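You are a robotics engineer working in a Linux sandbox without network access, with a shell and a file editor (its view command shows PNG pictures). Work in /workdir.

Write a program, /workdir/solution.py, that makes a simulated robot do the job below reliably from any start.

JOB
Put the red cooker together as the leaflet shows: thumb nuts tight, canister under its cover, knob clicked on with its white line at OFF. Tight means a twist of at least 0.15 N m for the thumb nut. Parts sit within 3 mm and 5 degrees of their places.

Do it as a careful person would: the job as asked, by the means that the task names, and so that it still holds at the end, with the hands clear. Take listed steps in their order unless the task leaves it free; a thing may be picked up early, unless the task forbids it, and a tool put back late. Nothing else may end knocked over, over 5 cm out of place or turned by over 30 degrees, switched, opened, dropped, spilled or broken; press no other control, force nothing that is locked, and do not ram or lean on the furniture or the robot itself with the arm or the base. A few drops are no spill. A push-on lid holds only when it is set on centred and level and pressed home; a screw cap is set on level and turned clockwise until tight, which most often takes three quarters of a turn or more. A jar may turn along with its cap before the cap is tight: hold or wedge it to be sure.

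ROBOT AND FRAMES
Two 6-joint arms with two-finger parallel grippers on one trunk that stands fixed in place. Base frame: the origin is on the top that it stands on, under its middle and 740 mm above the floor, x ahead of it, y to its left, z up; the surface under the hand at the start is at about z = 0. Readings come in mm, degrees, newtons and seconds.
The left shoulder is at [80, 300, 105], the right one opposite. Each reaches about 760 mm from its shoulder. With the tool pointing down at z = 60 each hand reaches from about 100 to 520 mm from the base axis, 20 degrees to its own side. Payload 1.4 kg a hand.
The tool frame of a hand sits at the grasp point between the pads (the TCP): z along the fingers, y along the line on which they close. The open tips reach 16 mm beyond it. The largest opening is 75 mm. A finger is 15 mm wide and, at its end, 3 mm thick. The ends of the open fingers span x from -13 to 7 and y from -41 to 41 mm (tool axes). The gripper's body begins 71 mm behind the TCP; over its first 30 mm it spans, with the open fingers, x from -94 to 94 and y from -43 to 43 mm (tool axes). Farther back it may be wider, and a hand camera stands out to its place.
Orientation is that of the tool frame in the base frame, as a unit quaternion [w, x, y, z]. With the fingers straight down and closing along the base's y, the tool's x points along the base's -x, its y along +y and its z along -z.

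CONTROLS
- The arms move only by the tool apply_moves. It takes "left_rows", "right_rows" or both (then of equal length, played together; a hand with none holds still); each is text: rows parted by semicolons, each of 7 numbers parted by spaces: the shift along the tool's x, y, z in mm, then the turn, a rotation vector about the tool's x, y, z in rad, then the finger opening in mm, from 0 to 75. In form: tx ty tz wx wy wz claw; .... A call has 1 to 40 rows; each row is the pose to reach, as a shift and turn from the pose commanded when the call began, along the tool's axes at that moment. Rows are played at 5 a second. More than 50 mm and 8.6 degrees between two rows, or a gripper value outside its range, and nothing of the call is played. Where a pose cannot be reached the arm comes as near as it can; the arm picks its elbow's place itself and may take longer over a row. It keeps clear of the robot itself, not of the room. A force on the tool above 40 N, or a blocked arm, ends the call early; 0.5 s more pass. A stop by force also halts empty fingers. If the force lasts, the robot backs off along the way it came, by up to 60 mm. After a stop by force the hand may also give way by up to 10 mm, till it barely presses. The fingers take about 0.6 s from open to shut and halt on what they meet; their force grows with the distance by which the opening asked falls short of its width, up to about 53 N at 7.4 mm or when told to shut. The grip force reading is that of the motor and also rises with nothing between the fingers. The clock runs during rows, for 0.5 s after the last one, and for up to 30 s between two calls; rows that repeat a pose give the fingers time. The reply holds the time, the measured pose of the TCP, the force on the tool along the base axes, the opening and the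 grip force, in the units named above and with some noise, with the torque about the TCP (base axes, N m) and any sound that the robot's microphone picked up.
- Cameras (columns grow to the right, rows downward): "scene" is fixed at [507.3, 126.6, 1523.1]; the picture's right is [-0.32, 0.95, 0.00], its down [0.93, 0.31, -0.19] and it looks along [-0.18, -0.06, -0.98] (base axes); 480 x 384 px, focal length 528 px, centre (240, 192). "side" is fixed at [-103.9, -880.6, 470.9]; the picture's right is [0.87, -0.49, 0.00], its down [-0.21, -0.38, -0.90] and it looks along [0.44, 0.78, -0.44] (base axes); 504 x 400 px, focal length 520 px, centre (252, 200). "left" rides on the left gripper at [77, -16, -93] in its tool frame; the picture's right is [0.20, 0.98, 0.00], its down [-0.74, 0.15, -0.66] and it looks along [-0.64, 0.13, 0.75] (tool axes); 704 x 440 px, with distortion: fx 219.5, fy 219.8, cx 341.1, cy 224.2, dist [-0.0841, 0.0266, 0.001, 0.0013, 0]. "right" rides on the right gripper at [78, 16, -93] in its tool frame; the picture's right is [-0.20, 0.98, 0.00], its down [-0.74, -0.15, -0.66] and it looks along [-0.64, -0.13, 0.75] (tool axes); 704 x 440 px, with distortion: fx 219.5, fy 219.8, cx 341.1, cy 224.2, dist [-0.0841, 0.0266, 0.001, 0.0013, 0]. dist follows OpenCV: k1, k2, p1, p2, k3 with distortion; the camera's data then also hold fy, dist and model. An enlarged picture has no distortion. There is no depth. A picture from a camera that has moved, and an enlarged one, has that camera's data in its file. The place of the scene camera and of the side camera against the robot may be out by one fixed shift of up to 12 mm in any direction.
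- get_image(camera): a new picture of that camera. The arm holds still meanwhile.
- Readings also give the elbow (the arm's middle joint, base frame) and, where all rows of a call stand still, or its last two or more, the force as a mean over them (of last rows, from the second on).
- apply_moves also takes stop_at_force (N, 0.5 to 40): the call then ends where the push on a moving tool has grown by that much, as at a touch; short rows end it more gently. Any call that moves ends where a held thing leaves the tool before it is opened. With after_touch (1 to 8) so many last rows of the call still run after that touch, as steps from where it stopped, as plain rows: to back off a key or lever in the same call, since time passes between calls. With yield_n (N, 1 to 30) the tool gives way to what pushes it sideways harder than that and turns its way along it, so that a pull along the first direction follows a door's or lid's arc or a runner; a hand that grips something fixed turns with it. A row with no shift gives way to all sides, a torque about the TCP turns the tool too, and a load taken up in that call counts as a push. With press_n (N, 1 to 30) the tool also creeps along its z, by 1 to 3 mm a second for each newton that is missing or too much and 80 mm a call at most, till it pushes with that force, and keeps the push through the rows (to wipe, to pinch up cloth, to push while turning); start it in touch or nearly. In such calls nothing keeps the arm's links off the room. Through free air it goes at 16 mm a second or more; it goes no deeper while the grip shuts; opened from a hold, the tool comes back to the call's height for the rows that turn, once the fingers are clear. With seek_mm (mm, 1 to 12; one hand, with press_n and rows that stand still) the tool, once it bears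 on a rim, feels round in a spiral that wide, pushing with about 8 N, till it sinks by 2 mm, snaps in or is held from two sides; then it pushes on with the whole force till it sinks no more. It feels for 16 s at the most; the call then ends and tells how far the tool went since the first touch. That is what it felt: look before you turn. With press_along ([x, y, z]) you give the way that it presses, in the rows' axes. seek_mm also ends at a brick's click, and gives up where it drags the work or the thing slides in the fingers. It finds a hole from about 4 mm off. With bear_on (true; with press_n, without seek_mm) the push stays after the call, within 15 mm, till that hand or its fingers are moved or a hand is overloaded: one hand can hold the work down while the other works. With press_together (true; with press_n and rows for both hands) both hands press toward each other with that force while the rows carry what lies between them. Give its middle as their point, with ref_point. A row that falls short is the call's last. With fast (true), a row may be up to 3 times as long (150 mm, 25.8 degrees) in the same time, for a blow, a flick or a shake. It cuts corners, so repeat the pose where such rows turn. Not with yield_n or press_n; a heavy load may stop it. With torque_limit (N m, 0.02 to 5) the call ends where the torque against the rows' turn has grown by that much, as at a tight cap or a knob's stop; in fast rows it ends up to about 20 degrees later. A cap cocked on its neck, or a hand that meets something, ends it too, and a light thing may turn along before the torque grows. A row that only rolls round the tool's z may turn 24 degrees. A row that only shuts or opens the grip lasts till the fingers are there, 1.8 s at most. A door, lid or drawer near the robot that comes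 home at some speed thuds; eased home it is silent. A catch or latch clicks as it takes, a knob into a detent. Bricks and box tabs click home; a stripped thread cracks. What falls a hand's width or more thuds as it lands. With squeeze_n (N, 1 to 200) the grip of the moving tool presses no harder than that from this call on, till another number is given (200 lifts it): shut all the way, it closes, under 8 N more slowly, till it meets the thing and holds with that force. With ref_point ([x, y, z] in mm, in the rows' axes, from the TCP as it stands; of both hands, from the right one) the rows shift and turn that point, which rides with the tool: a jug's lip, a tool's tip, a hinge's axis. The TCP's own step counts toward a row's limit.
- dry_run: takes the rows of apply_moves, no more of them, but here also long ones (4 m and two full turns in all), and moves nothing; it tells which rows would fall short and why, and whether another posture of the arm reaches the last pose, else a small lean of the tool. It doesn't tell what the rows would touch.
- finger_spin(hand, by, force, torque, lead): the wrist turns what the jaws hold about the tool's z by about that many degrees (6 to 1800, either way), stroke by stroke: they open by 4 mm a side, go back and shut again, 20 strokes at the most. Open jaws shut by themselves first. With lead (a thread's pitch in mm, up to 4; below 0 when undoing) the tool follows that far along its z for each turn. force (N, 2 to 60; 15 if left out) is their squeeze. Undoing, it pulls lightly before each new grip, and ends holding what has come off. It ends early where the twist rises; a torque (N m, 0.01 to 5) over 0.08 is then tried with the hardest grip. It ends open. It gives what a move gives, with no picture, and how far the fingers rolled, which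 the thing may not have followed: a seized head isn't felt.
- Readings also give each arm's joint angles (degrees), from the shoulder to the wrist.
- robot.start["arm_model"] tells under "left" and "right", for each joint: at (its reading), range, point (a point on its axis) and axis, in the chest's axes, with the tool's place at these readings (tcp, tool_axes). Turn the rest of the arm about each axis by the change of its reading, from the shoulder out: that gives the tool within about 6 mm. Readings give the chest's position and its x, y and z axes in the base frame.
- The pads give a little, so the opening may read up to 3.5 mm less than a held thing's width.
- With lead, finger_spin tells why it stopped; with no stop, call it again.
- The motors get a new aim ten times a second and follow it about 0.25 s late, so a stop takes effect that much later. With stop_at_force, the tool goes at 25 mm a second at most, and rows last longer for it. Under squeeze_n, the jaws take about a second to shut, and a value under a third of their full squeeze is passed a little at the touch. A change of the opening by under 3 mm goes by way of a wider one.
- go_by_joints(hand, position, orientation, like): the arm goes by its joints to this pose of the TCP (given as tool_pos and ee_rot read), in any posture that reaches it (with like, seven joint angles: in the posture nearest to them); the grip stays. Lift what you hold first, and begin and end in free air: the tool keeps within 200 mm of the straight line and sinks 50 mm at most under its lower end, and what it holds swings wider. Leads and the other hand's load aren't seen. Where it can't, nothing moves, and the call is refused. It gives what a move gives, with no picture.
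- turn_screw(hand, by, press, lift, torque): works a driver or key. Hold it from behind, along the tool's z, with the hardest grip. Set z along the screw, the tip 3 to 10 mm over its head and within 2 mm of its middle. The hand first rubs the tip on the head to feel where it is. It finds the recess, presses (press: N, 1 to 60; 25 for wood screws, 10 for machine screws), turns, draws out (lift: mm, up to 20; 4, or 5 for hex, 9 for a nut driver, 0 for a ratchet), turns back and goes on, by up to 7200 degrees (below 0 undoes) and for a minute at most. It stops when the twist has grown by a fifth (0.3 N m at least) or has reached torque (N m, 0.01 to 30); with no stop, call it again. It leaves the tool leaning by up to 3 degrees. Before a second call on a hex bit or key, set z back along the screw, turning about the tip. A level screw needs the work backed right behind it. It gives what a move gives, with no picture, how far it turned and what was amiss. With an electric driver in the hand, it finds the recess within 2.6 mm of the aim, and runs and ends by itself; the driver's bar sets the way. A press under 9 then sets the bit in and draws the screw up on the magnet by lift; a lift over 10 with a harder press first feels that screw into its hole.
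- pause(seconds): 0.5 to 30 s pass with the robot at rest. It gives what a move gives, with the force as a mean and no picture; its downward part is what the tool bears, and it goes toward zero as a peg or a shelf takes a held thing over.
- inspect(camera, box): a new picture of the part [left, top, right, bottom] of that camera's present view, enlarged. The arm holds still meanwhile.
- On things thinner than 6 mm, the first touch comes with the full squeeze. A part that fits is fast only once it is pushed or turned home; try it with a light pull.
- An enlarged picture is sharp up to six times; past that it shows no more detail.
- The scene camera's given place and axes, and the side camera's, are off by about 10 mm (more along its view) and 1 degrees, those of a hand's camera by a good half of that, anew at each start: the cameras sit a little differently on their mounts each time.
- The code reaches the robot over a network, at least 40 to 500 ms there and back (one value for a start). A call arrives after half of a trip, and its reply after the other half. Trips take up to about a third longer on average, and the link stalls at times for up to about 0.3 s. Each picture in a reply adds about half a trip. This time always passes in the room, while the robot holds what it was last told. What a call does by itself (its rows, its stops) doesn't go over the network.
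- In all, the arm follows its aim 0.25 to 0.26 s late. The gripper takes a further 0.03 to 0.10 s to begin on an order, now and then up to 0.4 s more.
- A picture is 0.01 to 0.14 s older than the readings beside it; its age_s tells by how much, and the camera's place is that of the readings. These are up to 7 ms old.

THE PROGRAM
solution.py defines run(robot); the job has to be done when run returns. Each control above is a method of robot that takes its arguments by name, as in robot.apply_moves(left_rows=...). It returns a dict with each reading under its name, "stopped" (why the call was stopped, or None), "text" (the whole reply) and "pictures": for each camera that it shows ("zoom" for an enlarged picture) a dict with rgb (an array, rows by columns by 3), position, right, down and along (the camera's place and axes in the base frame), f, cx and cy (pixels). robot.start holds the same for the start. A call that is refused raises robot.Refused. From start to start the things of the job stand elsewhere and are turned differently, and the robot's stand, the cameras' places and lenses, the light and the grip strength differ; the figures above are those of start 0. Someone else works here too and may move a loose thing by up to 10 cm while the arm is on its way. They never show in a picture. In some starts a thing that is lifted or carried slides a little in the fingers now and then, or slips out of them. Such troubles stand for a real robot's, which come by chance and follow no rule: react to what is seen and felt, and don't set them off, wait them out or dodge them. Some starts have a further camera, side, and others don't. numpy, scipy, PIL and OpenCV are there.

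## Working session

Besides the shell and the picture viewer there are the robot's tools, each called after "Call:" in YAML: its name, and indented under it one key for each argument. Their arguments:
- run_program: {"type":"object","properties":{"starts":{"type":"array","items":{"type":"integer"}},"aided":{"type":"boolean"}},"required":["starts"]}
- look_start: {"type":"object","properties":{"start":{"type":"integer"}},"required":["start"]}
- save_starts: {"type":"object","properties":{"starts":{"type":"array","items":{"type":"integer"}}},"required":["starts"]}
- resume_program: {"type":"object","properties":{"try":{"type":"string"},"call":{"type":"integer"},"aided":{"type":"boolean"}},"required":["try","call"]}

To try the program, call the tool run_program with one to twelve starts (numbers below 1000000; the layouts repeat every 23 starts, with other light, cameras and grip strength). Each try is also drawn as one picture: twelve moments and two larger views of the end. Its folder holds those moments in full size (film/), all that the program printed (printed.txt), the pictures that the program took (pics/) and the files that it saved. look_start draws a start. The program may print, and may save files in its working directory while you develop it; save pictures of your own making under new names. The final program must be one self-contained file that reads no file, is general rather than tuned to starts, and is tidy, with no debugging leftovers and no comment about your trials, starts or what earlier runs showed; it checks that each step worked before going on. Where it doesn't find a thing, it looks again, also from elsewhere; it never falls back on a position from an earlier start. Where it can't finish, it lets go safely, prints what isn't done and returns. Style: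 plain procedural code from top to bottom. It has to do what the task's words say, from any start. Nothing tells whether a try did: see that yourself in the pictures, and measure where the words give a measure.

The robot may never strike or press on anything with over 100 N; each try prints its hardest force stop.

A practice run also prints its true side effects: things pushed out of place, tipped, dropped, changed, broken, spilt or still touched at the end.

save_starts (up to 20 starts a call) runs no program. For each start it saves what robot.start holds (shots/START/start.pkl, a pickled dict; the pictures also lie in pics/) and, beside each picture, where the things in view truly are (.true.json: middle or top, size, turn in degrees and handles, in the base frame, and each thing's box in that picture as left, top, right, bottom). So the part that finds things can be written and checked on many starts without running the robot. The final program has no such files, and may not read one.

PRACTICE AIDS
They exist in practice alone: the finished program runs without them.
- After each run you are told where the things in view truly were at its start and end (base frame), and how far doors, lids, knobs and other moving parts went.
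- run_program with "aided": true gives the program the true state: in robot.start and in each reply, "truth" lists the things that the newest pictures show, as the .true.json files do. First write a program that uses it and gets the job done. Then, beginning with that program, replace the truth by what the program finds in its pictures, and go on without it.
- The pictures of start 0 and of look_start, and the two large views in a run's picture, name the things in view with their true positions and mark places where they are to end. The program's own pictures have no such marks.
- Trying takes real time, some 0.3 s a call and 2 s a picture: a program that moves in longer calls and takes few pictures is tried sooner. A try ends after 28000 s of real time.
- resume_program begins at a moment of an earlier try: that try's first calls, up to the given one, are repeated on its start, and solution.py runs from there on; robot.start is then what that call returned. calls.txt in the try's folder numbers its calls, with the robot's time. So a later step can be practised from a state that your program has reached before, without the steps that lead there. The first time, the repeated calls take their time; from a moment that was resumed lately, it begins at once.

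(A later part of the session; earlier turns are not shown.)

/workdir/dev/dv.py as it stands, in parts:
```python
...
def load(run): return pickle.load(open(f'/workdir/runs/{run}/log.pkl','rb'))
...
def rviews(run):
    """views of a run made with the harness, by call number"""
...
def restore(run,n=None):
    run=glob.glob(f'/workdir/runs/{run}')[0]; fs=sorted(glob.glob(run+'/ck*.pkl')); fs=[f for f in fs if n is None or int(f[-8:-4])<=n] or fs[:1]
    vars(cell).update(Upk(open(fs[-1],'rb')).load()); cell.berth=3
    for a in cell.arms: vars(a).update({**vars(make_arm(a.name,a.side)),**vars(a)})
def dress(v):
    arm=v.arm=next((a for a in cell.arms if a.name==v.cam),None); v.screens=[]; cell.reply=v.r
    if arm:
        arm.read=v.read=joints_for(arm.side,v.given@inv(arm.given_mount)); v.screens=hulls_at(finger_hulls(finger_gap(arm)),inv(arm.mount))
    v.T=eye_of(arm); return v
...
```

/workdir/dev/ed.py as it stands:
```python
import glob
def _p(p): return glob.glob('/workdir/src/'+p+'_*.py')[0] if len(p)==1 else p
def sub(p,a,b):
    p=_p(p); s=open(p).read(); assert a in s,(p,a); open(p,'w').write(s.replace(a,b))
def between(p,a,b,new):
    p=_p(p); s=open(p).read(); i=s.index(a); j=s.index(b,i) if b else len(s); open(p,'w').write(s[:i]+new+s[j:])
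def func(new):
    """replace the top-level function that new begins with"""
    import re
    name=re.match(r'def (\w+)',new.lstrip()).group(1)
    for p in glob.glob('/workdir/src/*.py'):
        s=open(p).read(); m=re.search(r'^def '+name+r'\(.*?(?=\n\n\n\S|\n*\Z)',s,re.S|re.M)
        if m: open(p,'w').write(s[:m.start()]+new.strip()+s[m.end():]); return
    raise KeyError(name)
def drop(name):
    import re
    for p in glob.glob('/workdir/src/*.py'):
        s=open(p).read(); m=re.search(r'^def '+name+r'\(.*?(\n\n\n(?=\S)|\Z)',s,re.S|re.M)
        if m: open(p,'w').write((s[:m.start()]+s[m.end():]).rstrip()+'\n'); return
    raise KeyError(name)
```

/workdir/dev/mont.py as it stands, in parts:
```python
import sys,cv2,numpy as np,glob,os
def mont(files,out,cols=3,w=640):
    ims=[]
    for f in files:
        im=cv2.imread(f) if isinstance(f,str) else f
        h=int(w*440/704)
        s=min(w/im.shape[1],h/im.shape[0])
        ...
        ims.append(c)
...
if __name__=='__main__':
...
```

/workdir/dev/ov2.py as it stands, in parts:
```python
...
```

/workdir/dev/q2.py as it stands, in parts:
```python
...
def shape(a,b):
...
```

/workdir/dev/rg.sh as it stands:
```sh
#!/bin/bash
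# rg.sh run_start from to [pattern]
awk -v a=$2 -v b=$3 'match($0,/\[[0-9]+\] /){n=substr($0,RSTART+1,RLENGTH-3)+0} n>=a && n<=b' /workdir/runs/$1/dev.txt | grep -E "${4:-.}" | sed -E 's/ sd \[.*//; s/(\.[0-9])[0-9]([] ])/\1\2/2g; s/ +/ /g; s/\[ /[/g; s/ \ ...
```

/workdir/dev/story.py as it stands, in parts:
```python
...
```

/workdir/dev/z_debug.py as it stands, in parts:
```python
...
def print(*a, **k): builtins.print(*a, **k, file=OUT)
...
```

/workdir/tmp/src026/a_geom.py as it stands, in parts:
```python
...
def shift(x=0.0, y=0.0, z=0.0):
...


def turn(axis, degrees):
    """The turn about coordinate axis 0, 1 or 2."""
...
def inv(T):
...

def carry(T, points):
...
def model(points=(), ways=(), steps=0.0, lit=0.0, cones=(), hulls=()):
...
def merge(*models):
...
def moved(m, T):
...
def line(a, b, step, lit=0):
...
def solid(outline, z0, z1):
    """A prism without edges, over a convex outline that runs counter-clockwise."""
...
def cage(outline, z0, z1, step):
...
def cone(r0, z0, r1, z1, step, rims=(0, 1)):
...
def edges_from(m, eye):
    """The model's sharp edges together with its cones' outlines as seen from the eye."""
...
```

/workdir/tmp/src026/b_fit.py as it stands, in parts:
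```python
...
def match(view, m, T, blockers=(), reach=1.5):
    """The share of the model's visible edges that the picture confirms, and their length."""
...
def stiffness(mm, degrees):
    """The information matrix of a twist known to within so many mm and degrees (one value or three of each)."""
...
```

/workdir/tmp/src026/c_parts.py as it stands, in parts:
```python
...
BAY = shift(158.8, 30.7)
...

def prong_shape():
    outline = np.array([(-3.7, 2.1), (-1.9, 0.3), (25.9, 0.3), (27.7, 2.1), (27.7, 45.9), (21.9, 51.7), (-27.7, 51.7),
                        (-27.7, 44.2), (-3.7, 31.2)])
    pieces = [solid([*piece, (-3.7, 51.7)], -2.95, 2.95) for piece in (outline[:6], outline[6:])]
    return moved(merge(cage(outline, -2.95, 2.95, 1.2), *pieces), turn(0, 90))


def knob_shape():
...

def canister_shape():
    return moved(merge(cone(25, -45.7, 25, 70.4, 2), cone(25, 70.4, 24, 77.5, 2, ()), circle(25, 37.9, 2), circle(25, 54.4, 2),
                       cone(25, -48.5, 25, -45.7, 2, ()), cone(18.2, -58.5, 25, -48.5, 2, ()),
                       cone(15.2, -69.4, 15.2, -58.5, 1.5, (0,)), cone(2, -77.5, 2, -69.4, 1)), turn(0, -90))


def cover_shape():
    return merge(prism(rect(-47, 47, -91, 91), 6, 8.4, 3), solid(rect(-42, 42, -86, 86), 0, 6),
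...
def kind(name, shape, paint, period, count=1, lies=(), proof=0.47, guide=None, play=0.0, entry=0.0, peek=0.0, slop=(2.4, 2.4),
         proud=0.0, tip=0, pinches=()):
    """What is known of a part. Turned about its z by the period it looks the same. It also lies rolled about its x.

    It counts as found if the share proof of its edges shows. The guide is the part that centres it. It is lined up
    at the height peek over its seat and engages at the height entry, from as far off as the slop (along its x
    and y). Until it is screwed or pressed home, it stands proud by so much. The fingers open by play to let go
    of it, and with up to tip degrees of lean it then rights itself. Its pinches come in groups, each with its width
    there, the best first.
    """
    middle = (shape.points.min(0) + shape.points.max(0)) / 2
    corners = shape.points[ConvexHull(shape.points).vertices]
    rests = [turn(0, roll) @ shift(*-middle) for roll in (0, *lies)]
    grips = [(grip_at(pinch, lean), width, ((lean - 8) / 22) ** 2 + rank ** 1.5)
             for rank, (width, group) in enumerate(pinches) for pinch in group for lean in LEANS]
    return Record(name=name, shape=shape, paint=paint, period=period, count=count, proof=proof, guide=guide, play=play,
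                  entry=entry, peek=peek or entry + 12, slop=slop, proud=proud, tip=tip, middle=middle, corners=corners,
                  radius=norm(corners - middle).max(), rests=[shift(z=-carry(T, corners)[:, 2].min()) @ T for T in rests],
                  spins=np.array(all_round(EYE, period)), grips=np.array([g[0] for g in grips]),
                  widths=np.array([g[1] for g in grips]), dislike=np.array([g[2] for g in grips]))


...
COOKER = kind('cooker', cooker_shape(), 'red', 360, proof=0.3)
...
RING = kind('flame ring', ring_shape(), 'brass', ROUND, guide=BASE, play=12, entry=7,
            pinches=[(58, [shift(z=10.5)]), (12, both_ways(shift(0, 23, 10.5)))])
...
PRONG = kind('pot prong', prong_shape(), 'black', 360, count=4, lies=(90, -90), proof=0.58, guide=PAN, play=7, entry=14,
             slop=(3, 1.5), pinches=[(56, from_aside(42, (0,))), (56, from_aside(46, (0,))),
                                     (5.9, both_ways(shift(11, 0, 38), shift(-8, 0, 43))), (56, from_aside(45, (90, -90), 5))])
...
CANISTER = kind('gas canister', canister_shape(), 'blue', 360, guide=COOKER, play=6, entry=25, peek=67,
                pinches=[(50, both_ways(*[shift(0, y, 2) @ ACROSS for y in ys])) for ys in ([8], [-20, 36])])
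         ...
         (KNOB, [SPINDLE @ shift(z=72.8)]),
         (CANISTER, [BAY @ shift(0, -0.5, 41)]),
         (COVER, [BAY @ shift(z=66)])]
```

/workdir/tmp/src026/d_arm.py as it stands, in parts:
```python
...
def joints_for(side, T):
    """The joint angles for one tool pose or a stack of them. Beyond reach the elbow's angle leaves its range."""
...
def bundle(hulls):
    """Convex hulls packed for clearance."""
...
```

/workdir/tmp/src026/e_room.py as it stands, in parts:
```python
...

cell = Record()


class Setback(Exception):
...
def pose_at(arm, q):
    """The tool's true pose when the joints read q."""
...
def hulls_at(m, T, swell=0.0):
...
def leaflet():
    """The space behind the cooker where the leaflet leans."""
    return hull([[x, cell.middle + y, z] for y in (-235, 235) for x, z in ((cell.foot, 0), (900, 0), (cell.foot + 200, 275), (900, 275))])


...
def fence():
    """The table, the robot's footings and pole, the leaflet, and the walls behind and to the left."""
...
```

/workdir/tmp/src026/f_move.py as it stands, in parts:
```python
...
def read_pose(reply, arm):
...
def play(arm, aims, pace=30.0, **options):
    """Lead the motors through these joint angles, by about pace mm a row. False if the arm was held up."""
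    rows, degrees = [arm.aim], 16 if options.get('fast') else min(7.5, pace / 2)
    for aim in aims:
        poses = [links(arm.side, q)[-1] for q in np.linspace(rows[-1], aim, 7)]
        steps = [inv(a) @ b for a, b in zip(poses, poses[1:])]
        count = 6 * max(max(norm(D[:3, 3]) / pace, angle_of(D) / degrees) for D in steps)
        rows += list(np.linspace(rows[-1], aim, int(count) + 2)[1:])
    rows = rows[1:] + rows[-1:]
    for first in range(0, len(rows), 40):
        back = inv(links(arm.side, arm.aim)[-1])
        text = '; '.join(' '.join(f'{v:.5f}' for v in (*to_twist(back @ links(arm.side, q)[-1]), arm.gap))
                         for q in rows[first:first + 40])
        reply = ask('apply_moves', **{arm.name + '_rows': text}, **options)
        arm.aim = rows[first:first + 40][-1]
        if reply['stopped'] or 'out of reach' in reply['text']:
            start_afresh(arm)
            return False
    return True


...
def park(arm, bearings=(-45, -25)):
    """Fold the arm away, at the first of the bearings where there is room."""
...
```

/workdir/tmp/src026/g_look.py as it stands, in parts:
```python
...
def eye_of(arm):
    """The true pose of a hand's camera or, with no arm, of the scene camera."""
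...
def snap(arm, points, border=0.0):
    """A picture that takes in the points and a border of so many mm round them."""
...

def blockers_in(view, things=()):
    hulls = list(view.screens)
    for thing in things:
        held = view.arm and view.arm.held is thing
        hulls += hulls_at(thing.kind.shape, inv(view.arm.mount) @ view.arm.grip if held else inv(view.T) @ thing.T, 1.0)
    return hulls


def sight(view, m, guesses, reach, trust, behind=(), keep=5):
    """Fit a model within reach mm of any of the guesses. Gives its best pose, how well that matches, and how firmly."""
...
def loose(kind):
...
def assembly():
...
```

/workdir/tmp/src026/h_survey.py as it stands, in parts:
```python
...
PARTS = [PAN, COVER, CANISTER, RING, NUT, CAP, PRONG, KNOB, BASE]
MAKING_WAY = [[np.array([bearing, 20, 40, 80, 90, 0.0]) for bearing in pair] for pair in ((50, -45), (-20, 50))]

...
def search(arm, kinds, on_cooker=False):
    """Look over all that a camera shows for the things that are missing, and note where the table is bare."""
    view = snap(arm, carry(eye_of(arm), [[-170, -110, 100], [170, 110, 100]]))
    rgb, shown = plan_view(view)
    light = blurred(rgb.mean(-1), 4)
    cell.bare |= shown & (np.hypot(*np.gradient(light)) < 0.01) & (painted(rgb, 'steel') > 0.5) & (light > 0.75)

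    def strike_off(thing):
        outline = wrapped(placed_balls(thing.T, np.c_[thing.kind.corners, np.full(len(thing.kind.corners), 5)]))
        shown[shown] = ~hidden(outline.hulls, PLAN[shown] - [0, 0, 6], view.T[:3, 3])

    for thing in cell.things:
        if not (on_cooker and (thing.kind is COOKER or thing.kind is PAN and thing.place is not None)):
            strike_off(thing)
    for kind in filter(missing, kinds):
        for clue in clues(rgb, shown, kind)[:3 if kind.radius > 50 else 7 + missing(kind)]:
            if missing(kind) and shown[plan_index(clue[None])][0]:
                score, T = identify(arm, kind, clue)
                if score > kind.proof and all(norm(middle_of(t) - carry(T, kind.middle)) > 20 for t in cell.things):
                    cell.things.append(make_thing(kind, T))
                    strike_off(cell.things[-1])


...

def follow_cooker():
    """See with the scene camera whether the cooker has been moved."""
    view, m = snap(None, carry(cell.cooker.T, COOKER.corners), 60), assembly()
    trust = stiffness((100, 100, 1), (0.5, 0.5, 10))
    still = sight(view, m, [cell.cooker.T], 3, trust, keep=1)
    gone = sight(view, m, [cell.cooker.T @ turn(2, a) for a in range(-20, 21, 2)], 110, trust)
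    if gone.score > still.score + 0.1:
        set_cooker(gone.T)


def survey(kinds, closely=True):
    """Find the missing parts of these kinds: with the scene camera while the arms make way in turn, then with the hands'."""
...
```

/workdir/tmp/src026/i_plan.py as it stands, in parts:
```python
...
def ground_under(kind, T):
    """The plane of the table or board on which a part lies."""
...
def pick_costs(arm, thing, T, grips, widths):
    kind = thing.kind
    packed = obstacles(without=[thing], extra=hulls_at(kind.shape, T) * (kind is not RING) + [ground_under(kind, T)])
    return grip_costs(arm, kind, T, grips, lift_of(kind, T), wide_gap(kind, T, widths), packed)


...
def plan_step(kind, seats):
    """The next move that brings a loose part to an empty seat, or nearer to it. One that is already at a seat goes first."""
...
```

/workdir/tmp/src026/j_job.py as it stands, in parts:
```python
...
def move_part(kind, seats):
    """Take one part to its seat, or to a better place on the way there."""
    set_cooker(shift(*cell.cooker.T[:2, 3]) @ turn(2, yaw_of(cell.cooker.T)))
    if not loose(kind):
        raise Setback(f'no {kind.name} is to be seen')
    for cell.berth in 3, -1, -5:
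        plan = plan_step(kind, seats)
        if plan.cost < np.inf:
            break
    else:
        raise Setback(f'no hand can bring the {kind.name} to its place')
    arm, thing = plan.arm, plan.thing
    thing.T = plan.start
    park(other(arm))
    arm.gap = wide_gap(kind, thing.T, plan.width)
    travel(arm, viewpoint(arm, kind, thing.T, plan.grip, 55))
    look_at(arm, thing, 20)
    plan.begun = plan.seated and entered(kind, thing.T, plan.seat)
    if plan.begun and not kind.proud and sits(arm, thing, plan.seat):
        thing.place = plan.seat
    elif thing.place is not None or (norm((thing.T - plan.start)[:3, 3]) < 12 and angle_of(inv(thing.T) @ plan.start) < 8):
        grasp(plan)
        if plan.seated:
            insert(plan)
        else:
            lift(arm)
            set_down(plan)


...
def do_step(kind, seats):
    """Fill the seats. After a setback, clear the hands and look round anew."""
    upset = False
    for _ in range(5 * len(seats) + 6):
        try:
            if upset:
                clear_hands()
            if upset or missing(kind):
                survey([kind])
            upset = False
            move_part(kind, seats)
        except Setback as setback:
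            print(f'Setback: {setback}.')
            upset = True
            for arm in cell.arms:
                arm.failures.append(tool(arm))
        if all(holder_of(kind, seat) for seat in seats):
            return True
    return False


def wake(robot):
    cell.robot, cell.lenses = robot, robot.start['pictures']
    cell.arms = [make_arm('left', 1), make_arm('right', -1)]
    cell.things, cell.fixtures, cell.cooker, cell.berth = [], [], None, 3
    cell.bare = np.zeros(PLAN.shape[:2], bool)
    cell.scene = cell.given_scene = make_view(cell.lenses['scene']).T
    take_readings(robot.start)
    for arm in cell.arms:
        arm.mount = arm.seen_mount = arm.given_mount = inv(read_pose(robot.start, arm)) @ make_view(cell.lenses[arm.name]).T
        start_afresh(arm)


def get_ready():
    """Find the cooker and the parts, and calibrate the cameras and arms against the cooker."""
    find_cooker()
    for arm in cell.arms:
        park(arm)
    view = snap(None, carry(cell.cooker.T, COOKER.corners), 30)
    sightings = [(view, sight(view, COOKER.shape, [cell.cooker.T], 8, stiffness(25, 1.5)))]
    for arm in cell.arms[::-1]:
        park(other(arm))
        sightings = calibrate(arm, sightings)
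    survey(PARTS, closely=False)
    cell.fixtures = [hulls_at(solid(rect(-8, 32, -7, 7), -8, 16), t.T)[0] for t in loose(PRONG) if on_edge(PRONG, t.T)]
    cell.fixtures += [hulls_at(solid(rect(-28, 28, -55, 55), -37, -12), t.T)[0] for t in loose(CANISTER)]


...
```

```bash
cd /workdir; python3 dev/story.py 026; W=200 dev/rg.sh 026_start51 745 850 'PLAN|sink|swoop|off_seat|SETB|!!|look_at |TRUE|gap' | head -70
```

```text
46: pan@126L <<131 the drip pan is not where it was>> pan@141L. nut@176R... nut@327R. base@504L. ring@539L ring@541L. cap@575L. pron@607R56. pron@646L5. pron@682R56. pron@721L5(c6). pron@756R56. ~knob@790R11 knob@812R11. {841 heard: snap} cani@846R. cove@884R55. END t=2504 cpu=303@914
47: pan@89L. ~nut@124R nut@148L.. ~nut@257R nut@281L..... base@417L. ring@450L. cap@483L. pron@514L56. pron@548L56. pron@587L5. pron@622L56..... ~knob@701R11 knob@724L11. {753 heard: snap} cani@758L cani@760L cani@762L cani@764L.. <<817 the gas canister does not lie in the fingers as it should>> cani@839L <<841 the gas canister is not where it was>> cani@849L.. {899 the force on the tool passed its limit at 47 N} <<899 the left arm was held up>> cani@914L cani@916L cani@918L {937 the held thing left the tool} <<937 the left arm was held up>> cani@946L. cove@979L11 {988 the held thing left the tool} <<988 the left arm was held up>> cove@997L11(c4). END t=2675 cpu=347@1027
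48: pan@113L. nut@149R. ~nut@243R(c13) ~nut@266L(c8) nut@287L nut@289L. base@385L. ring@421L. cap@452L. pron@483R56..... pron@570R56. pron@604L5. pron@641R56. pron@675R56. knob@781R11. {812 heard: snap} cani@817R. cove@853R55 cove@855R55. END t=2553 cpu=436@883
51: pan@77L. nut@111R nut@114R. nut@213R nut@215R.. base@339L base@342L. ring@377L. cap@410L. pron@442R56. pron@478R56 pron@480R56. pron@516R56. pron@550R56. ~knob@587R11 ~knob@589R11 knob@613R11...... {708 heard: snap} <<713 no hand can bring the gas canister to its place>> ~cani@720R(c8) cani@741L cani@744L... cove@811R55(c4) cove@814R55(c4) <<821 the fingers do not get round the canister cover>> cove@828R55(c5) cove@830R55(c5) {834 the force on the tool passed its limit at 42 N} <<834 the right arm was held up>> cove@842R55(c6). END t=2497 cpu=303@873
53: pan@108L. nut@141L. <<269 the thumb nut does not sit in its place>> nut@276L ~nut@298R nut@323L...... base@484L. ring@519L. cap@644L <<647 no hand can bring the burner cap to its place>> <<654 no hand can bring the burner cap to its place>> <<658 no hand can bring the burner cap to its place>> <<662 no hand can bring the burner cap to its place>> <<666 no hand can bring the burner cap to its place>> <<670 no hand can bring the burner cap to its place>> <<674 no hand can bring the burner cap to its place>> AssertionError: too many setbacks END t=2203 cpu=285@674
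54: pan@88L. nut@125R nut@128R. nut@222R nut@224R. base@334L. ring@366L. cap@397L. pron@426R56. pron@465R56. pron@501R56. pron@534R56. knob@571R11 ~knob@573R11(c5) knob@598R11.. {641 heard: snap} <<646 no hand can bring the gas canister to its place>> ~cani@656R(c8) cani@678L. cove@716R55. END t=2058 cpu=262@746
55: pan@88L. nut@124R nut@127R <<132 the thumb nut is not where it was>> nut@143R. {233 the held thing left the tool} <<233 the right arm was held up>> nut@241R <<264 no hand can bring the thumb nut to its place>> <<271 no hand can bring the thumb nut to its place>> <<275 no hand can bring the thumb nut to its place>> <<279 no hand can bring the thumb nut to its place>> <<283 no hand can bring the thumb nut to its place>> <<287 no hand can bring the thumb nut to its place>> AssertionError: too many setbacks END t=1319 cpu=280@287
58: pan@82L.. nut@128R.. ~nut@269R(c11) nut@294L nut@298L. base@395L. ring@430L. cap@461L. pron@493R56. pron@531L5.. pron@576R56............. pron@754L5.. pron@803R56............. pron@987R56.. knob@1033R11. {1060 heard: snap} cani@1065R. cove@1100R55 cove@1102R55. END t=2821 cpu=370@1132
60: pan@110L. nut@146R. nut@253R.......... base@490L. ~ring@527R(c9) ring@550L. cap@581L. pron@609R56. pron@646R56. pron@682L5(c6). pron@716R56. knob@751R35. {779 heard: snap} cani@784R. cove@820R55. END t=2566 cpu=326@849
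63: pan@88L. nut@126R.. <<238 the thumb nut is not where it was>> nut@254L ~nut@301R(c9) nut@328L nut@331L.. base@439L. ring@470L ring@472L. cap@499L. pron@526R56. pron@561L5.. pron@608R56.. pron@660L5(c6). pron@696R56. knob@737R11 knob@739R35. {770 heard: snap} cani@775R. cove@808R55. END t=2401 cpu=297@839
65: pan@92L. ~nut@128R nut@157L...... ~nut@327R nut@351L.. base@461L. ring@493L ring@495L. cap@529L. pron@560R56.... pron@638L56........ pron@757L5. pron@793L5.. pron@842L56. ~knob@878R35(c15) <<881 the control knob is not where it was>> knob@889R35 ~knob@891R35 knob@919R11. {946 heard: snap} cani@951R. cove@996R55 cove@998R55. END t=2602 cpu=333@1031
67: pan@82L. nut@117R. ~nut@305R <<310 the thumb nut is not where it was>> ~nut@318R nut@341L.. base@455L. ring@492L. cap@523L. pron@549R56.. pron@597L5. pron@630L56.. pron@676L5. pron@707L56.. knob@756R35. <<792 the control knob does not sit in its place>> knob@799R11 knob@802L35. {829 heard: snap} cani@834R. cove@871R55. END t=2358 cpu=299@900
[746] look_at 0.57 d [0.0 1.7 0.7] a [0.4 -7.2 0.6]
[746] look_at 0.68 d [0.1 -0.4 -1.0] a [0.0 0. -0.0]
[748] look_at 0.55 d [0.0 -0.3 0.3] a [0.2 2.8 -0.0]
[748] look_at 0.66 d [0.1 -0.5 -0.8] a [-0.0 0. -0.0]
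[753] sink left -1.9 [-0.9, -0.2, 2.4] [0.37 0.5]
[754] gap 0 -> 48.8 55.4
[768] swoop [-0.2 0.35 -2.0 -0.0 0.2 -0.0]
[773] sink left 6.9 [4.7, -2.4, 11.9] [-1.84 0.0]
[775] off_seat [0.35 15.8 6.4] [0.3 -0.0 7.1 -6.4 -0. 0.2] [([467.0, 59.0, 47.0], 8.0, 10)]
[785] swoop [-0.02 -0.8 0.1 -0.0 -0. 0.0]
[787] sink left 25.9 [2.6, -1.4, 0.7] [1.46 -0.5]
[789] off_seat [1.55 24.6 0.5] [1.0 -1.1 23.9 -0.5 -0.5 -0.2] [([468.0, 58.0, 64.0], 7.0, 9)]
[799] swoop [0.33 0.6 -1.6 -0.1 -0.0 -0.0]
[805] sink left 2.6 [2.1, -0.8, 3.5] [1.07 -0.6]
[807] off_seat [2.28 1.8 0.3] [0.0 -2.2 1.4 -0.3 -0.1 0.1] [([467.0, 60.0, 41.0], 7.0, 9)]
[808] gap 56 -> 55.8 0.2
[811] off_seat [1.9 1.75 0.1] [-0.0 -1.9 1.5 -0.1 -2.5 0.] [([467.0, 60.0, 41.0], 7.0, 3)]
[811] TRUE [([359.0, 20.0, 42.0], 7.0, 0, {}), ([467.0, 60.0, 41.0], 7.0, 3, {})]
[811] PLAN canister cover right cost 4.4 from [433.15 -301.5 6.] tilt 0 to [469.4 64.1 66.] seated True lean 30 w 55.6 t=2360 cpu=274
[814] look_at 0.86 d [-12.4 5.6 -1.6] a [-1.5 -0.6 0.4]
[814] look_at 0.86 d [-0.2 -0.0 0.0] a [-1.3 -0.5 0.0]
[814] PLAN canister cover right cost 4.5 from [420.69 -295.8 4.4] tilt 1 to [469.4 64.1 66.] seated True lean 30 w 55.6 t=2367 cpu=275
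[816] look_at 0.87 d [-0.2 0.9 0.3] a [-0.2 -0.0 0.0]
[816] look_at 0.87 d [-0.2 -0.0 0.0] a [-1.4 -0.5 0.0]
[820] look_at 0.88 d [1.7 -1.4 -7.4] a [-0.8 0.1 -0.7]
[820] look_at 0.88 d [-0.4 -0.0 -0.] a [-2.2 -0.4 0.1]
[821] sink left 12.6 [-8.9, 3.1, 31.2] [2.98 -6.4]
[821] SETBACK the fingers do not get round the canister cover
[823] gap 82.3 -> 74.3 0.1
[828] PLAN canister cover right cost 4.6 from [422.05 -296.3 -2.6] tilt 2 to [469.4 64.1 66.] seated True lean 30 w 55.6 t=2396 cpu=283
[830] look_at 0.87 d [30.7 -4.2 6.0] a [-2.2 -0.2 -0.4]
[830] look_at 0.87 d [0.0 -0.0 -0.] a [-0.0 0.2 0.0]
[830] PLAN canister cover right cost 4.6 from [452.8 -300.6 3.38] tilt 0 to [469.4 64.1 66.] seated True lean 30 w 55.6 t=2401 cpu=285
[832] look_at 0.86 d [0.3 -2.5 -0.0] a [-0.1 0.0 -0.2]
[832] look_at 0.86 d [0.0 -0.0 -0.0] a [-0.1 0.3 0.0]
[834] !! apply_moves stopped in row 2 (right hand): the force on the tool passed its limit at 42 N (the readings are from after the stop); the commanded pose is now the measured one stopped in row 2 (
[834] SETBACK the right arm was held up
[836] gap 82.8 -> 74.8 0.0
[842] PLAN canister cover right cost 5.9 from [453.16 -303.1 3.2] tilt 0 to [469.4 64.1 66.] seated True lean 30 w 55.6 t=2429 cpu=293
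[844] look_at 0.87 d [-5.3 -2.0 1.1] a [-1.6 -0.3 -0.0]
[844] look_at 0.87 d [-0.2 -0.0 0.0] a [-1.3 -0.6 0.0]
[846] look_at 0.84 d [1.2 0.2 -0.0] a [-0.1 -0.1 -0.1]
[846] look_at 0.84 d [-0.2 -0.0 0.] a [-1.4 -0.7 0.0]
[848] sink left -0.6 [1.7, 1.0, 2.9] [-0.88 0.4]
[849] gap 0 -> 55.4 54.2
```

```bash
cd /workdir/dev; cat > q3.py <<'E'
from dv import *
run=sys.argv[1]; L=load(run); a,b=int(sys.argv[2]),int(sys.argv[3]); restore(run,a); arm=cell.arms[int(sys.argv[4])]; k=int(sys.argv[4])
print(arm.offsets,arm.drift)
for e in L:
    if a<=e[0]<=b and arm.name+'_tool_pos' in e[3] and e[1]!='inspect':
        r=e[3]; q=joints_for(arm.side,read_pose(r,arm)); print(e[0],e[1][:5],pose_at(arm,q)[:3,3].round(1),q.round(1),'sag',e[4][k][1].round(1),r[arm.name+'_force'],r[arm.name+'_moment'],r[arm.name+'_finger_gap'])
E
python3 q3.py 026_start51 812 850 1; python3 ov2.py 3 640 '026_start51:816.1,820.1,830.1,832.1,844.1,846.1'; tail -30 ../runs/026_start51/printed.txt
```

```text
[-0.25 -0.48  0.33  0.86  1.39  2.99] [ 4.15  3.07 -4.49]
812 apply [ 238.8 -475.8  217.4] [-45.3 -54.4 137.5  26.5  89.4  -0.8] sag [-0.3  0.3 -0.6  1.6 -0.3 -0.6] [-0.2, 1.1, 0.1] [-0.02, 0.04, 0.07] 55.9
813 apply [ 428.2 -295.8   91.1] [  7.   24.5  81.7  79.  117.1  96.1] sag [-0.3  0.3 -0.6  1.6 -0.3 -0.6] [-3.3, -1.2, -0.1] [0.08, -0.03, 0.04] 75.0
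815 apply [ 417.5 -292.1   87.5] [  7.9  24.   83.5  79.8 117.3  96.6] sag [-0.3  0.3 -0.6  1.6 -0.3 -0.6] [1.5, 0.6, -0.2] [0.1, 0.02, 0.04] 75.0
817 apply [ 412.7 -291.9   47.5] [  8.5  24.8  91.8  71.6 118.3  97.6] sag [-0.3  0.3 -0.6  1.6 -0.3 -0.6] [-1.4, 4.0, 18.0] [0.01, -0.61, 0.16] 74.6
818 apply [ 412.7 -291.6   45.6] [  9.   24.8  92.4  71.  119.2  98.1] sag [ 0.   0.8  0.4 -1.3 -0.2 -0. ] [-4.2, 4.3, 25.3] [-0.01, -0.89, 0.13] 74.5
819 apply [ 412.3 -291.6   41.7] [  9.1  24.8  93.4  70.  119.4  98.4] sag [-0.1  1.3  0.8 -3.7 -0.9  0.1] [-7.7, 4.4, 27.1] [-0.04, -1.0, 0.16] 74.3
821 apply [ 426.3 -297.    37.5] [  8.6  26.9  91.5  68.8 120.8  99.3] sag [-0.3  1.8  0.5 -5.3 -1.6  0.1] [-8.9, 3.1, 31.2] [-0.1, -1.2, 0.11] 74.3
822 pause [ 426.6 -297.1   37.4] [  8.6  26.9  91.5  68.8 120.9  99.3] sag [-0.3  1.8  0.5 -5.3 -1.6  0.1] [-8.5, 1.9, 30.0] [-0.09, -1.19, 0.12] 74.3
823 apply [ 426.9 -297.5   37.6] [  8.6  26.9  91.5  68.7 121.   99.4] sag [-0.3  1.8  0.5 -5.3 -1.6  0.1] [-9.5, 3.0, 31.0] [-0.09, -1.14, 0.06] 74.3
824 apply [ 444.8 -294.6   59.9] [  8.1  27.2  85.4  71.6 119.8  99.7] sag [-0.3  1.8  0.5 -5.3 -1.6  0.1] [1.7, 1.1, -2.6] [-0.06, -0.07, -0.03] 75.0
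825 apply [ 250.9 -486.1  227.2] [-45.6 -52.7 138.3  20.3  88.7   0.7] sag [-0.3  1.8  0.5 -5.3 -1.6  0.1] [1.3, 1.8, 2.4] [0.08, 0.06, -0.06] 75.0
829 apply [ 442.7 -304.9   67.9] [ -8.   25.   86.5  69.8  58.3 -98.9] sag [-0.3  1.8  0.5 -5.3 -1.6  0.1] [-5.6, 1.7, -1.7] [-0.11, 0.02, -0.04] 75.0
831 apply [ 473.8 -308.9   73.4] [ -8.1  29.9  78.1  71.1  58.  -99.2] sag [-0.3  1.8  0.5 -5.3 -1.6  0.1] [-7.1, 2.5, -0.9] [-0.07, 0.0, 0.0] 75.0
833 apply [ 463.5 -306.9   39.4] [ -8.7  29.7  86.5  64.   56.3 -98.7] sag [-0.3  1.8  0.5 -5.3 -1.6  0.1] [-0.2, -7.1, 33.7] [-0.02, 1.3, 0.41] 74.6
834 apply [ 465.6 -307.3   47. ] [ -8.7  28.6  86.5  63.7  56.2 -98.5] sag [ 0.2  1.8  1.2 -4.2  0.7 -0.6] [-2.1, -1.8, 15.0] [-0.05, 0.53, 0.17] 74.8
835 pause [ 465.5 -307.2   47.1] [ -8.8  28.5  86.6  63.6  56.1 -98.4] sag [0. 0. 0. 0. 0. 0.] [-3.0, -1.3, 14.2] [-0.12, 0.53, 0.19] 74.8
836 apply [ 465.5 -307.1   47.1] [ -8.7  28.5  86.6  63.6  56.1 -98.4] sag [0. 0. 0. 0. 0. 0.] [-2.4, -2.4, 13.9] [-0.05, 0.53, 0.16] 74.8
837 apply [ 465.8 -305.2   77.7] [ -8.5  28.8  79.   72.1  56.2 -98.5] sag [0. 0. 0. 0. 0. 0.] [-2.1, -0.1, -1.9] [0.09, -0.04, -0.01] 75.0
838 apply [ 240.5 -475.2  215.9] [-44.2 -54.6 138.2  25.7  90.4  -1.3] sag [0. 0. 0. 0. 0. 0.] [-0.7, 0.1, 2.6] [0.09, 0.09, 0.07] 75.0
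839 go_by [ 239.7 -476.4  217.8] [-44.6 -54.7 138.   25.6  90.4  -0.3] sag [0. 0. 0. 0. 0. 0.] [0.4, 1.7, -1.6] [0.01, 0.07, 0.01] 75.0
843 apply [ 452.9 -294.1   84.5] [  7.1  29.3  76.3  78.6 117.7  97.3] sag [0. 0. 0. 0. 0. 0.] [-7.2, -1.1, -2.7] [0.07, 0.01, 0.02] 75.0
845 apply [ 447.5 -298.    37.4] [  6.7  31.   84.6  70.4 117.8  97.4] sag [0. 0. 0. 0. 0. 0.] [-0.4, 0.0, 1.1] [0.02, 0.03, -0.01] 75.0
847 apply [ 448.7 -297.3   33. ] [  6.7  31.4  85.1  69.4 117.9  97.3] sag [0. 0. 0. 0. 0. 0.] [-2.5, -1.4, 1.4] [0.05, 0.03, -0.01] 75.0
848 apply [ 449.  -298.5   31.4] [  6.7  31.8  84.9  69.5 118.3  97.4] sag [-0.2  0.1 -0.2  0.   0.   0. ] [1.7, 1.0, 2.9] [0.01, 0.02, 0.09] 75.0
849 apply [ 449.5 -300.    31.2] [  6.7  32.   84.6  69.7 118.7  97.5] sag [-0.2  0.2 -0.3  0.   0.   0. ] [-6.5, -0.2, 0.0] [0.0, -0.06, 0.12] 55.4
850 apply [ 451.2 -301.7   54.7] [  6.4  31.5  80.   75.  118.6  97.5] sag [-0.2  0.2 -0.3  0.   0.   0. ] [0.3, 1.5, -3.9] [0.02, -0.02, 0.01] 55.4
```

View /workdir/tmp/a.png

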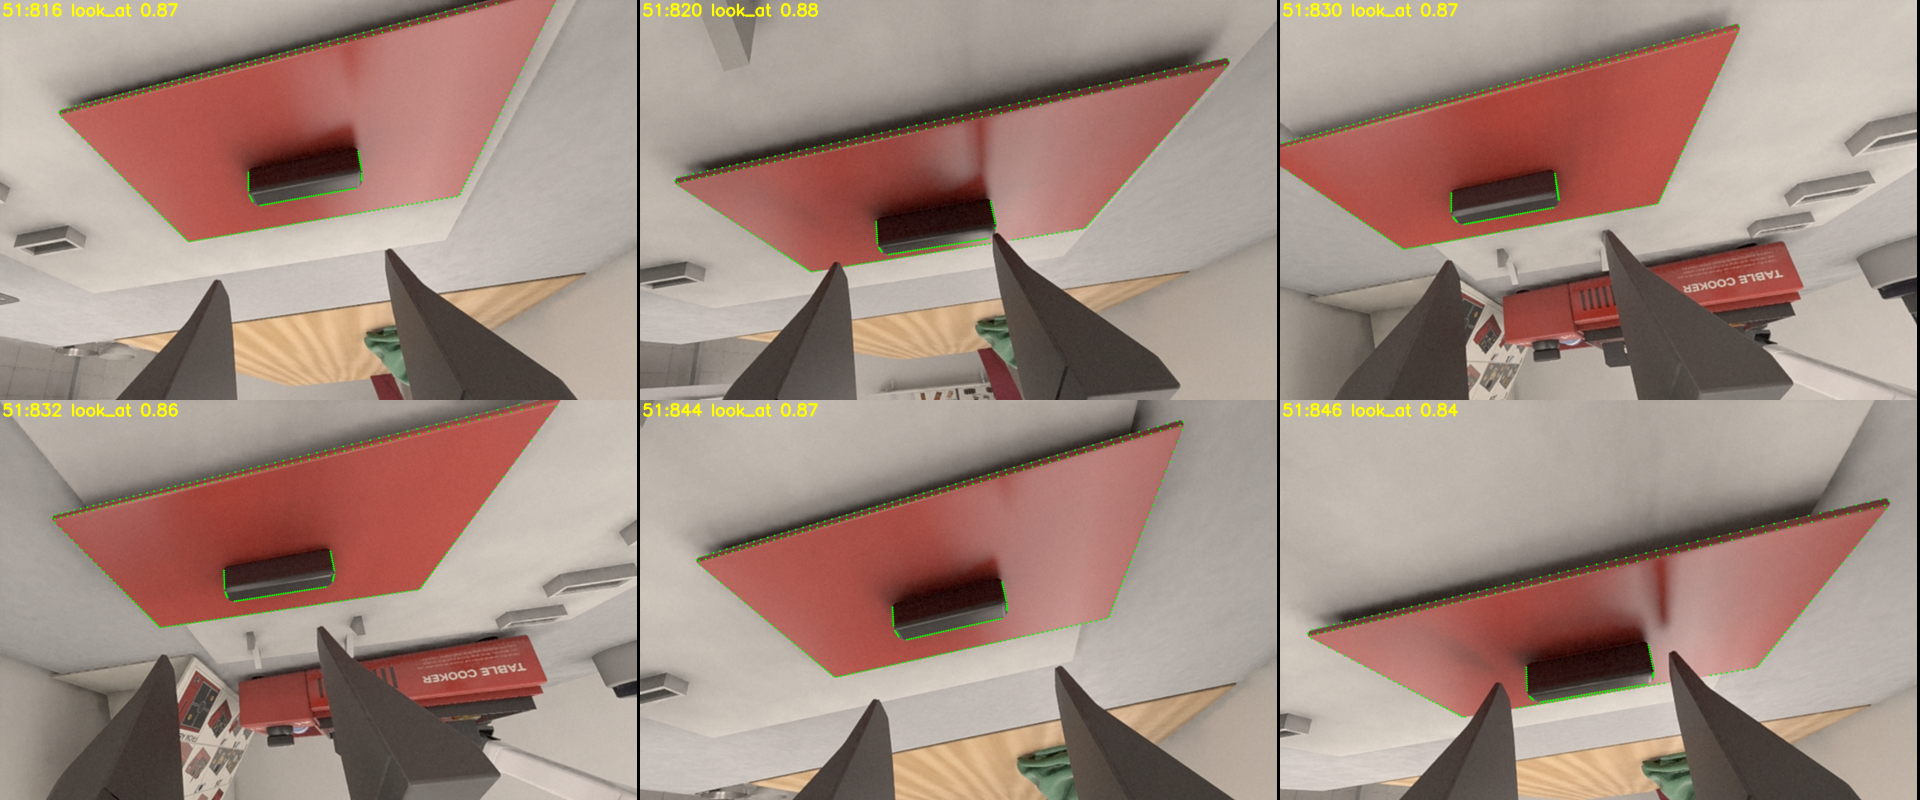

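```bash
cd /workdir/dev && cat > r1.py <<'E'
from ed import *
# geometry
func('''
def circle(r, z, step, lit=0):
    n = max(8, round(2 * np.pi * r / step))
    a = np.arange(n) * 2 * np.pi / n
    return model(np.c_[r * np.cos(a), r * np.sin(a), np.full(n, z)], np.c_[-np.sin(a), np.cos(a), np.zeros(n)], step, lit)
''')
func('''
def canister_shape():
    band = merge(circle(25, 37.9, 2, 1), circle(25, 54.4, 2, -1))
    body = merge(cone(25, -48.5, 25, -45.7, 2, ()), cone(25, -45.7, 25, 70.4, 2), cone(25, 70.4, 24, 77.5, 2, ()))
    nose = merge(cone(2, -77.5, 2, -69.4, 1), cone(15.2, -69.4, 15.2, -58.5, 1.5, (0,)), cone(18.2, -58.5, 25, -48.5, 2, ()))
    return moved(merge(band, body, nose), turn(0, -90))
''')
func('''
def prong_shape():
    outline = np.array([(-4, 2.1), (-2.2, 0.3), (25.9, 0.3), (27.7, 2.1), (27.7, 45.6), (21.9, 51.7), (-27.7, 51.7),
                        (-27.7, 43.7), (-4, 32)])
    pieces = [solid([*piece, (-4, 51.7)], -2.65, 2.65) for piece in (outline[:6], outline[6:])]
    return moved(merge(cage(outline, -2.65, 2.65, 1.2), *pieces), turn(0, 90))
''')
sub('c','''    corners = shape.points[ConvexHull(shape.points).vertices]
''','''    outline = np.concatenate([edges_from(shape, eye).points for eye in ([900, 600, 300], [-900, -600, 300])])
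    corners = outline[ConvexHull(outline).vertices]
''')
sub('c','slop=(3, 1.5)','slop=(2, 1.5)')
sub('c','BAY @ shift(0, -0.5, 41)','BAY @ shift(z=41)')
E
python3 r1.py; cat > q4.py <<'E'
from dv import *
import re
for k in PARTS+[COOKER]: print(k.name,k.middle,'%.1f'%k.radius,len(k.corners),[T[2,3].round(1) for T in k.rests])
seat=BAY@shift(z=41)
for run in sorted(glob.glob('/workdir/runs/026_*')):
    run=os.path.basename(run); txt=open(f'/workdir/runs/{run}/dev.txt').read().split('\n'); ns=[]; on=False
    for l in txt:
        if 'PLAN' in l: on='gas canister' in l
        m=re.match(r'\[(\d+)\] +(look_at_cooker) ',l)
        if on and m: ns.append(int(m[1]))
    if not ns: continue
    L,V=rviews(run)
    for n in ns[-3:]:
        restore(run,n); v=dress(V[n]); T=[e[3] for e in L if e[0]==n and e[1]=='fit'][0]['seen']
        C=max([e[3] for e in L if e[0]==n+1 and e[1]=='fit'],key=lambda f:f['score'])['seen']
        th=loose(CANISTER)[0]; th.T=v.T@C
        f=sight(v,moved(assembly(),inv(BAY@shift(0,-.5,41))),[v.T@T@shift(z=h) for h in (0,-2,2)],5,stiffness((5,5,2.5),(.5,.5,1)),[th])
        tr=[e[3]['truth'] for e in L if e[0]<=n+1 and e[3].get('truth')]
        can=[t for x in tr for t in x if 'gas' in t['name']][-1]; ck=[t for x in tr for t in x if t['name']=='red cooker'][-1]
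        K=shift(*ck['centre'][:2])@turn(2,ck['yaw'])@shift(-46.3)@BAY@shift(0,-.5,41)
        print(run[-2:],n,'bay',(inv(T)@C)[:3,3].round(1),'all %.2f'%f.score,(inv(f.seen)@C)[:3,3].round(1),'true',carry(inv(K),can['centre']).round(1))
    del L,V
E
python3 q4.py
```

```text
drip pan [ 0.  0. 11.] 148.8 24 [np.float64(0.0)]
canister cover [0.  0.  7.2] 102.4 28 [np.float64(-6.0)]
gas canister [ 0.01 -3.55  0.  ] 83.7 255 [np.float64(25.0)]
flame ring [0. 0. 7.] 29.8 250 [np.float64(0.0)]
thumb nut [0. 0. 9.] 15.8 222 [np.float64(0.0), np.float64(13.0), np.float64(18.0), np.float64(6.5)]
burner cap [0. 0. 8.] 30.1 323 [np.float64(0.0)]
pot prong [ 0.  0. 26.] 37.8 44 [np.float64(-0.3), np.float64(2.6), np.float64(2.6)]
control knob [ 0.   0.  13.2] 23.1 153 [np.float64(0.0), np.float64(18.9), np.float64(18.9), np.float64(26.4)]
burner base [ 0.01  0.   12.5 ] 28.5 404 [np.float64(0.0)]
cooker [47.3  5.2 46.9] 204.1 80 [np.float64(-11.0)]
46 865 bay [ 1.3 -0.3 65.9] all 0.52 [ 0.9  1.1 66. ] true [ 0.5  0.8 66. ]
46 879 bay [0.2 1.3 0.7] all 0.52 [-0.1  1.9  0.3] true [-0.6  2.7  0. ]
46 883 bay [0.  1.9 0.4] all 0.49 [-0.2  3.5  0.5] true [-0.6  2.7  0. ]
47 964 bay [ 0.  -1.  65.6] all 0.58 [ 1.   0.1 65.5] true [ 0.5 -0.2 65. ]
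47 974 bay [-0.1  1.6  0.5] all 0.56 [0.2 1.7 0.5] true [-0.5  1.8  0. ]
47 978 bay [-0.3  1.2 -0.6] all 0.54 [-0.3  2.3 -0.5] true [-0.5  1.8  0. ]
48 835 bay [-0.3  1.2 66. ] all 0.62 [-0.3  1.3 65.7] true [-1.9  1.9 66. ]
48 848 bay [-0.   0.6 -0.1] all 0.64 [0.  0.7 0.2] true [-0.9  1.9  0. ]
48 852 bay [-0.1  0.3  0.1] all 0.61 [-0.   0.7  0.2] true [-0.9  1.9  0. ]
51 793 bay [-0.1 -0.7 67.1] all 0.59 [-0.6 -3.4 68.4] true [-1.7 -5.5 66. ]
51 806 bay [ 0.  -2.3  1.5] all 0.52 [-0.4 -2.4  1.2] true [-0.4 -3.7  0. ]
51 810 bay [-0.  -1.8  1.6] all 0.52 [ 0.  -1.8  1.9] true [-0.4 -3.7  0. ]
54 700 bay [-0.7 -1.4 65.5] all 0.58 [-1.  -1.7 65.9] true [-1.7 -3.1 65. ]
54 711 bay [-0.3  0.9  0.8] all 0.56 [-0.3  1.   1.1] true [-0.8 -0.3  0. ]
54 715 bay [-0.1  1.   0.5] all 0.57 [-0.1  1.   0.8] true [-0.8 -0.3  0. ]
58 1084 bay [-0.1  0.1 66.1] all 0.56 [-0.2  0.2 66.3] true [-0.5 -0.2 66. ]
58 1095 bay [0.2 0.9 0.5] all 0.53 [0.3 1.  0.4] true [0.5 1.8 0. ]
58 1099 bay [-0.   1.2  0.4] all 0.51 [-0.1  1.4  0.5] true [-0.5  1.8  0. ]
60 803 bay [-1.7 -2.  67.8] all 0.57 [-2.1 -2.5 68.1] true [-2.  -1.3 68. ]
60 815 bay [-0.1  0.1  0.1] all 0.51 [-0.4  0.2  0.6] true [-0.   0.8  0. ]
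60 819 bay [-0.1 -0.2  0.6] all 0.55 [-0.3 -0.2  0.8] true [-0.   0.8  0. ]
63 792 bay [-0.  -1.7 66.9] all 0.56 [ 0.2 -1.7 66.5] true [-1.3 -2.9 67. ]
63 803 bay [ 0.5 -1.6  0.4] all 0.58 [ 0.5 -0.8  0.2] true [-0.2 -1.   0. ]
63 807 bay [-0.1 -1.2  0.2] all 0.53 [-0.1 -0.3  0.1] true [-1.2 -0.9  0. ]
65 979 bay [ 1.6 -0.8 64.2] all 0.56 [ 0.9 -1.  64.9] true [ 1.  -1.2 64. ]
65 991 bay [-0.1  0.1  0.1] all 0.54 [0.  0.6 0.5] true [-1.  -0.2  0. ]
65 995 bay [-0.3  1.3  0.2] all 0.59 [-1.   1.   1.4] true [-1.   0.8  0. ]
67 856 bay [-0.  -0.1 65.8] all 0.51 [ 0.1 -0.  66.4] true [-1.  -1.1 66. ]
67 866 bay [-0.   0.9  0.6] all 0.45 [-0.8  0.9  1.1] true [-1.  -0.1  0. ]
67 870 bay [-0.2  1.4  0.5] all 0.49 [-0.5  1.9  1.2] true [-0.9  0.9  0. ]
```

```bash
cd /workdir/dev && cat > r2.py <<'E'
from ed import *
sub('c','BAY @ shift(z=41)','BAY @ shift(0, 0.3, 41)')
# leaflet
sub('e','for y in (-235, 235)','for y in (-222, 222)')
sub('h','''def follow_cooker():''','''def find_leaflet():
    corners = np.array([(0, -210, 1), (193, -210, 265), (193, 210, 265), (0, 210, 1)])
    card = merge(*[line(a, b, 6) for a, b in zip(corners, np.roll(corners, 1, 0))])
    fit = sight(whole_view(None), card, [shift(530, cell.middle)], 70, stiffness((50, 50, 1), 0.2))
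    if fit.score > 0.35:
        cell.middle = fit.T[1, 3]


def follow_cooker():''')
sub('h','view = snap(arm, carry(eye_of(arm), [[-170, -110, 100], [170, 110, 100]]))','view = whole_view(arm)')
sub('g','def blockers_in(','''def whole_view(arm):
    return snap(arm, carry(eye_of(arm), [[-170, -110, 100], [170, 110, 100]]))


def blockers_in(''')
sub('h','((50, -45), (-20, 50))','((50, -45), (-20, 50), (-80, -80))')
sub('j','''    survey(PARTS, closely=False)
''','''    park(cell.arms[0])
    find_leaflet()
    survey(PARTS, closely=False)
''')
# berth
func('''
def obstacles(without=(), extra=(), squeeze=0.0):
    """All that a hand must keep off, less the squeeze. Loose things are given the further berth."""
    hulls = fence() + cell.fixtures + list(extra)
    for thing in cell.things:
        if not any(thing is t for t in (*without, *[arm.held for arm in cell.arms])):
            exact = thing.kind is COOKER or thing.place is not None
            hulls += hulls_at(thing.kind.shape, thing.T, -squeeze if exact else cell.berth)
    return bundle(hulls)
''')
sub('i','packed = obstacles(without=[thing], extra=hulls_at(kind.shape, T) * (kind is not RING) + [ground_under(kind, T)])',
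 'packed = obstacles([thing], hulls_at(kind.shape, T) * (kind is not RING) + [ground_under(kind, T)], max(-cell.berth, 0))')
sub('j','''    for cell.berth in 3, -1, -5:
        plan = plan_step(kind, seats)
        if plan.cost < np.inf:
            break
    else:
        raise''','''    plan = plan_step(kind, seats)
    if plan.cost == np.inf:
        cell.berth = max(cell.berth - 4, -5)
        raise''')
sub('j','''    upset = False
    for _ in range(5''','''    upset, cell.berth = False, BERTH
    for _ in range(5''')
sub('j','= [], [], None, 3','= [], [], None, BERTH')
sub('e','cell = Record()\n','cell = Record()\nBERTH = 3\n')
# play without fast
sub('f',"rows, degrees = [arm.aim], 16 if options.get('fast') else min(7.5, pace / 2)","rows, degrees = [arm.aim], min(7.5, pace / 2)")
E
python3 r2.py; cd ..; python3 - <<'E'
import pickle,glob,numpy as np
F=[]
for d in sorted(glob.glob('runs/026_*')):
    L=pickle.load(open(d+'/log.pkl','rb')); txt=open(d+'/dev.txt').read()
    E=[e for e in L if e[1]!='fit']
    look={e[0]:e[2] for e in L if e[1]=='fit'}
    for e,f in zip(E,E[1:]):
        if e[1]=='apply_moves' and f[1]=='inspect' and look.get(f[0]) in('look_at',) and 'refused' not in e[3]:
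            h='left' if 'left_rows' in e[2] else 'right'
            F.append((e[3][h+'_force'][2],d[-2:],e[0]))
F.sort(); print(len(F),F[:4],F[-14:])
E
W=200 dev/rg.sh 026_start55 215 241 | tail -25
```

```text
584 [(-4.0, '54', 323), (-4.0, '58', 173), (-3.9, '54', 257), (-3.8, '47', 549)] [(3.0, '51', 479), (3.0, '58', 86), (3.1, '46', 578), (3.1, '47', 451), (3.1, '48', 271), (3.1, '53', 520), (3.1, '67', 148), (3.1, '67', 306), (3.2, '46', 328), (3.2, '46', 544), (3.2, '47', 627), (3.2, '54', 223), (3.4, '63', 259), (27.1, '51', 819)]
0.11 0.1 0.0 0.0 [218] gap 40 -> 40.6 0.0
[219] look_at 0.65 d [0.1 -0.4 -1.0] a [-0.3 -0.5 -0.0]
[219] look_at 0.65 d [0.0 -0.0 0.0] a [-0.0 -0.2 -0.]
[221] look_at 0.71 d [-0.1 0.1 -1.5] a [0.0 -0.3 0.4]
[221] look_at 0.71 d [-0.0 0.0 0.0] a [-0.0 -0.6 0.0]
0.09 0.0 0.0 0.1 [233] !! apply_moves stopped in row 10 (right hand): the held thing left the tool; the commanded pose is now the measured one stopped in row 10 (right hand): the held thing left the t
[233] SETBACK the right arm was held up
Setback: the right arm was held up.
[235] gap 8.0 -> 8.2 0.5
[239] follow_cooker 0.59 d [-3. 0.1 -0.9] a [-0.4 -0.0 -0.1]
[239] follow_cooker 0.59 d [-3.0 0.1 -0.9] a [-0.4 -0.1 19.8]
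[240] SEARCH None | missing []
[241] SEARCH None | missing []
[241] off_seat [1.32 2.3 0.6] [-1.1 -0.8 2.1 -0.9 -0.0 -164.5] [([426.0, -92.0, 72.0], -142.0, 0)]
[241] PLAN thumb nut right cost 0.1 from [430.77 -92.4 65.1] tilt 0 to [430.7 -92.4 63.] seated True lean 10 w 26 t=1053 cpu=149
```

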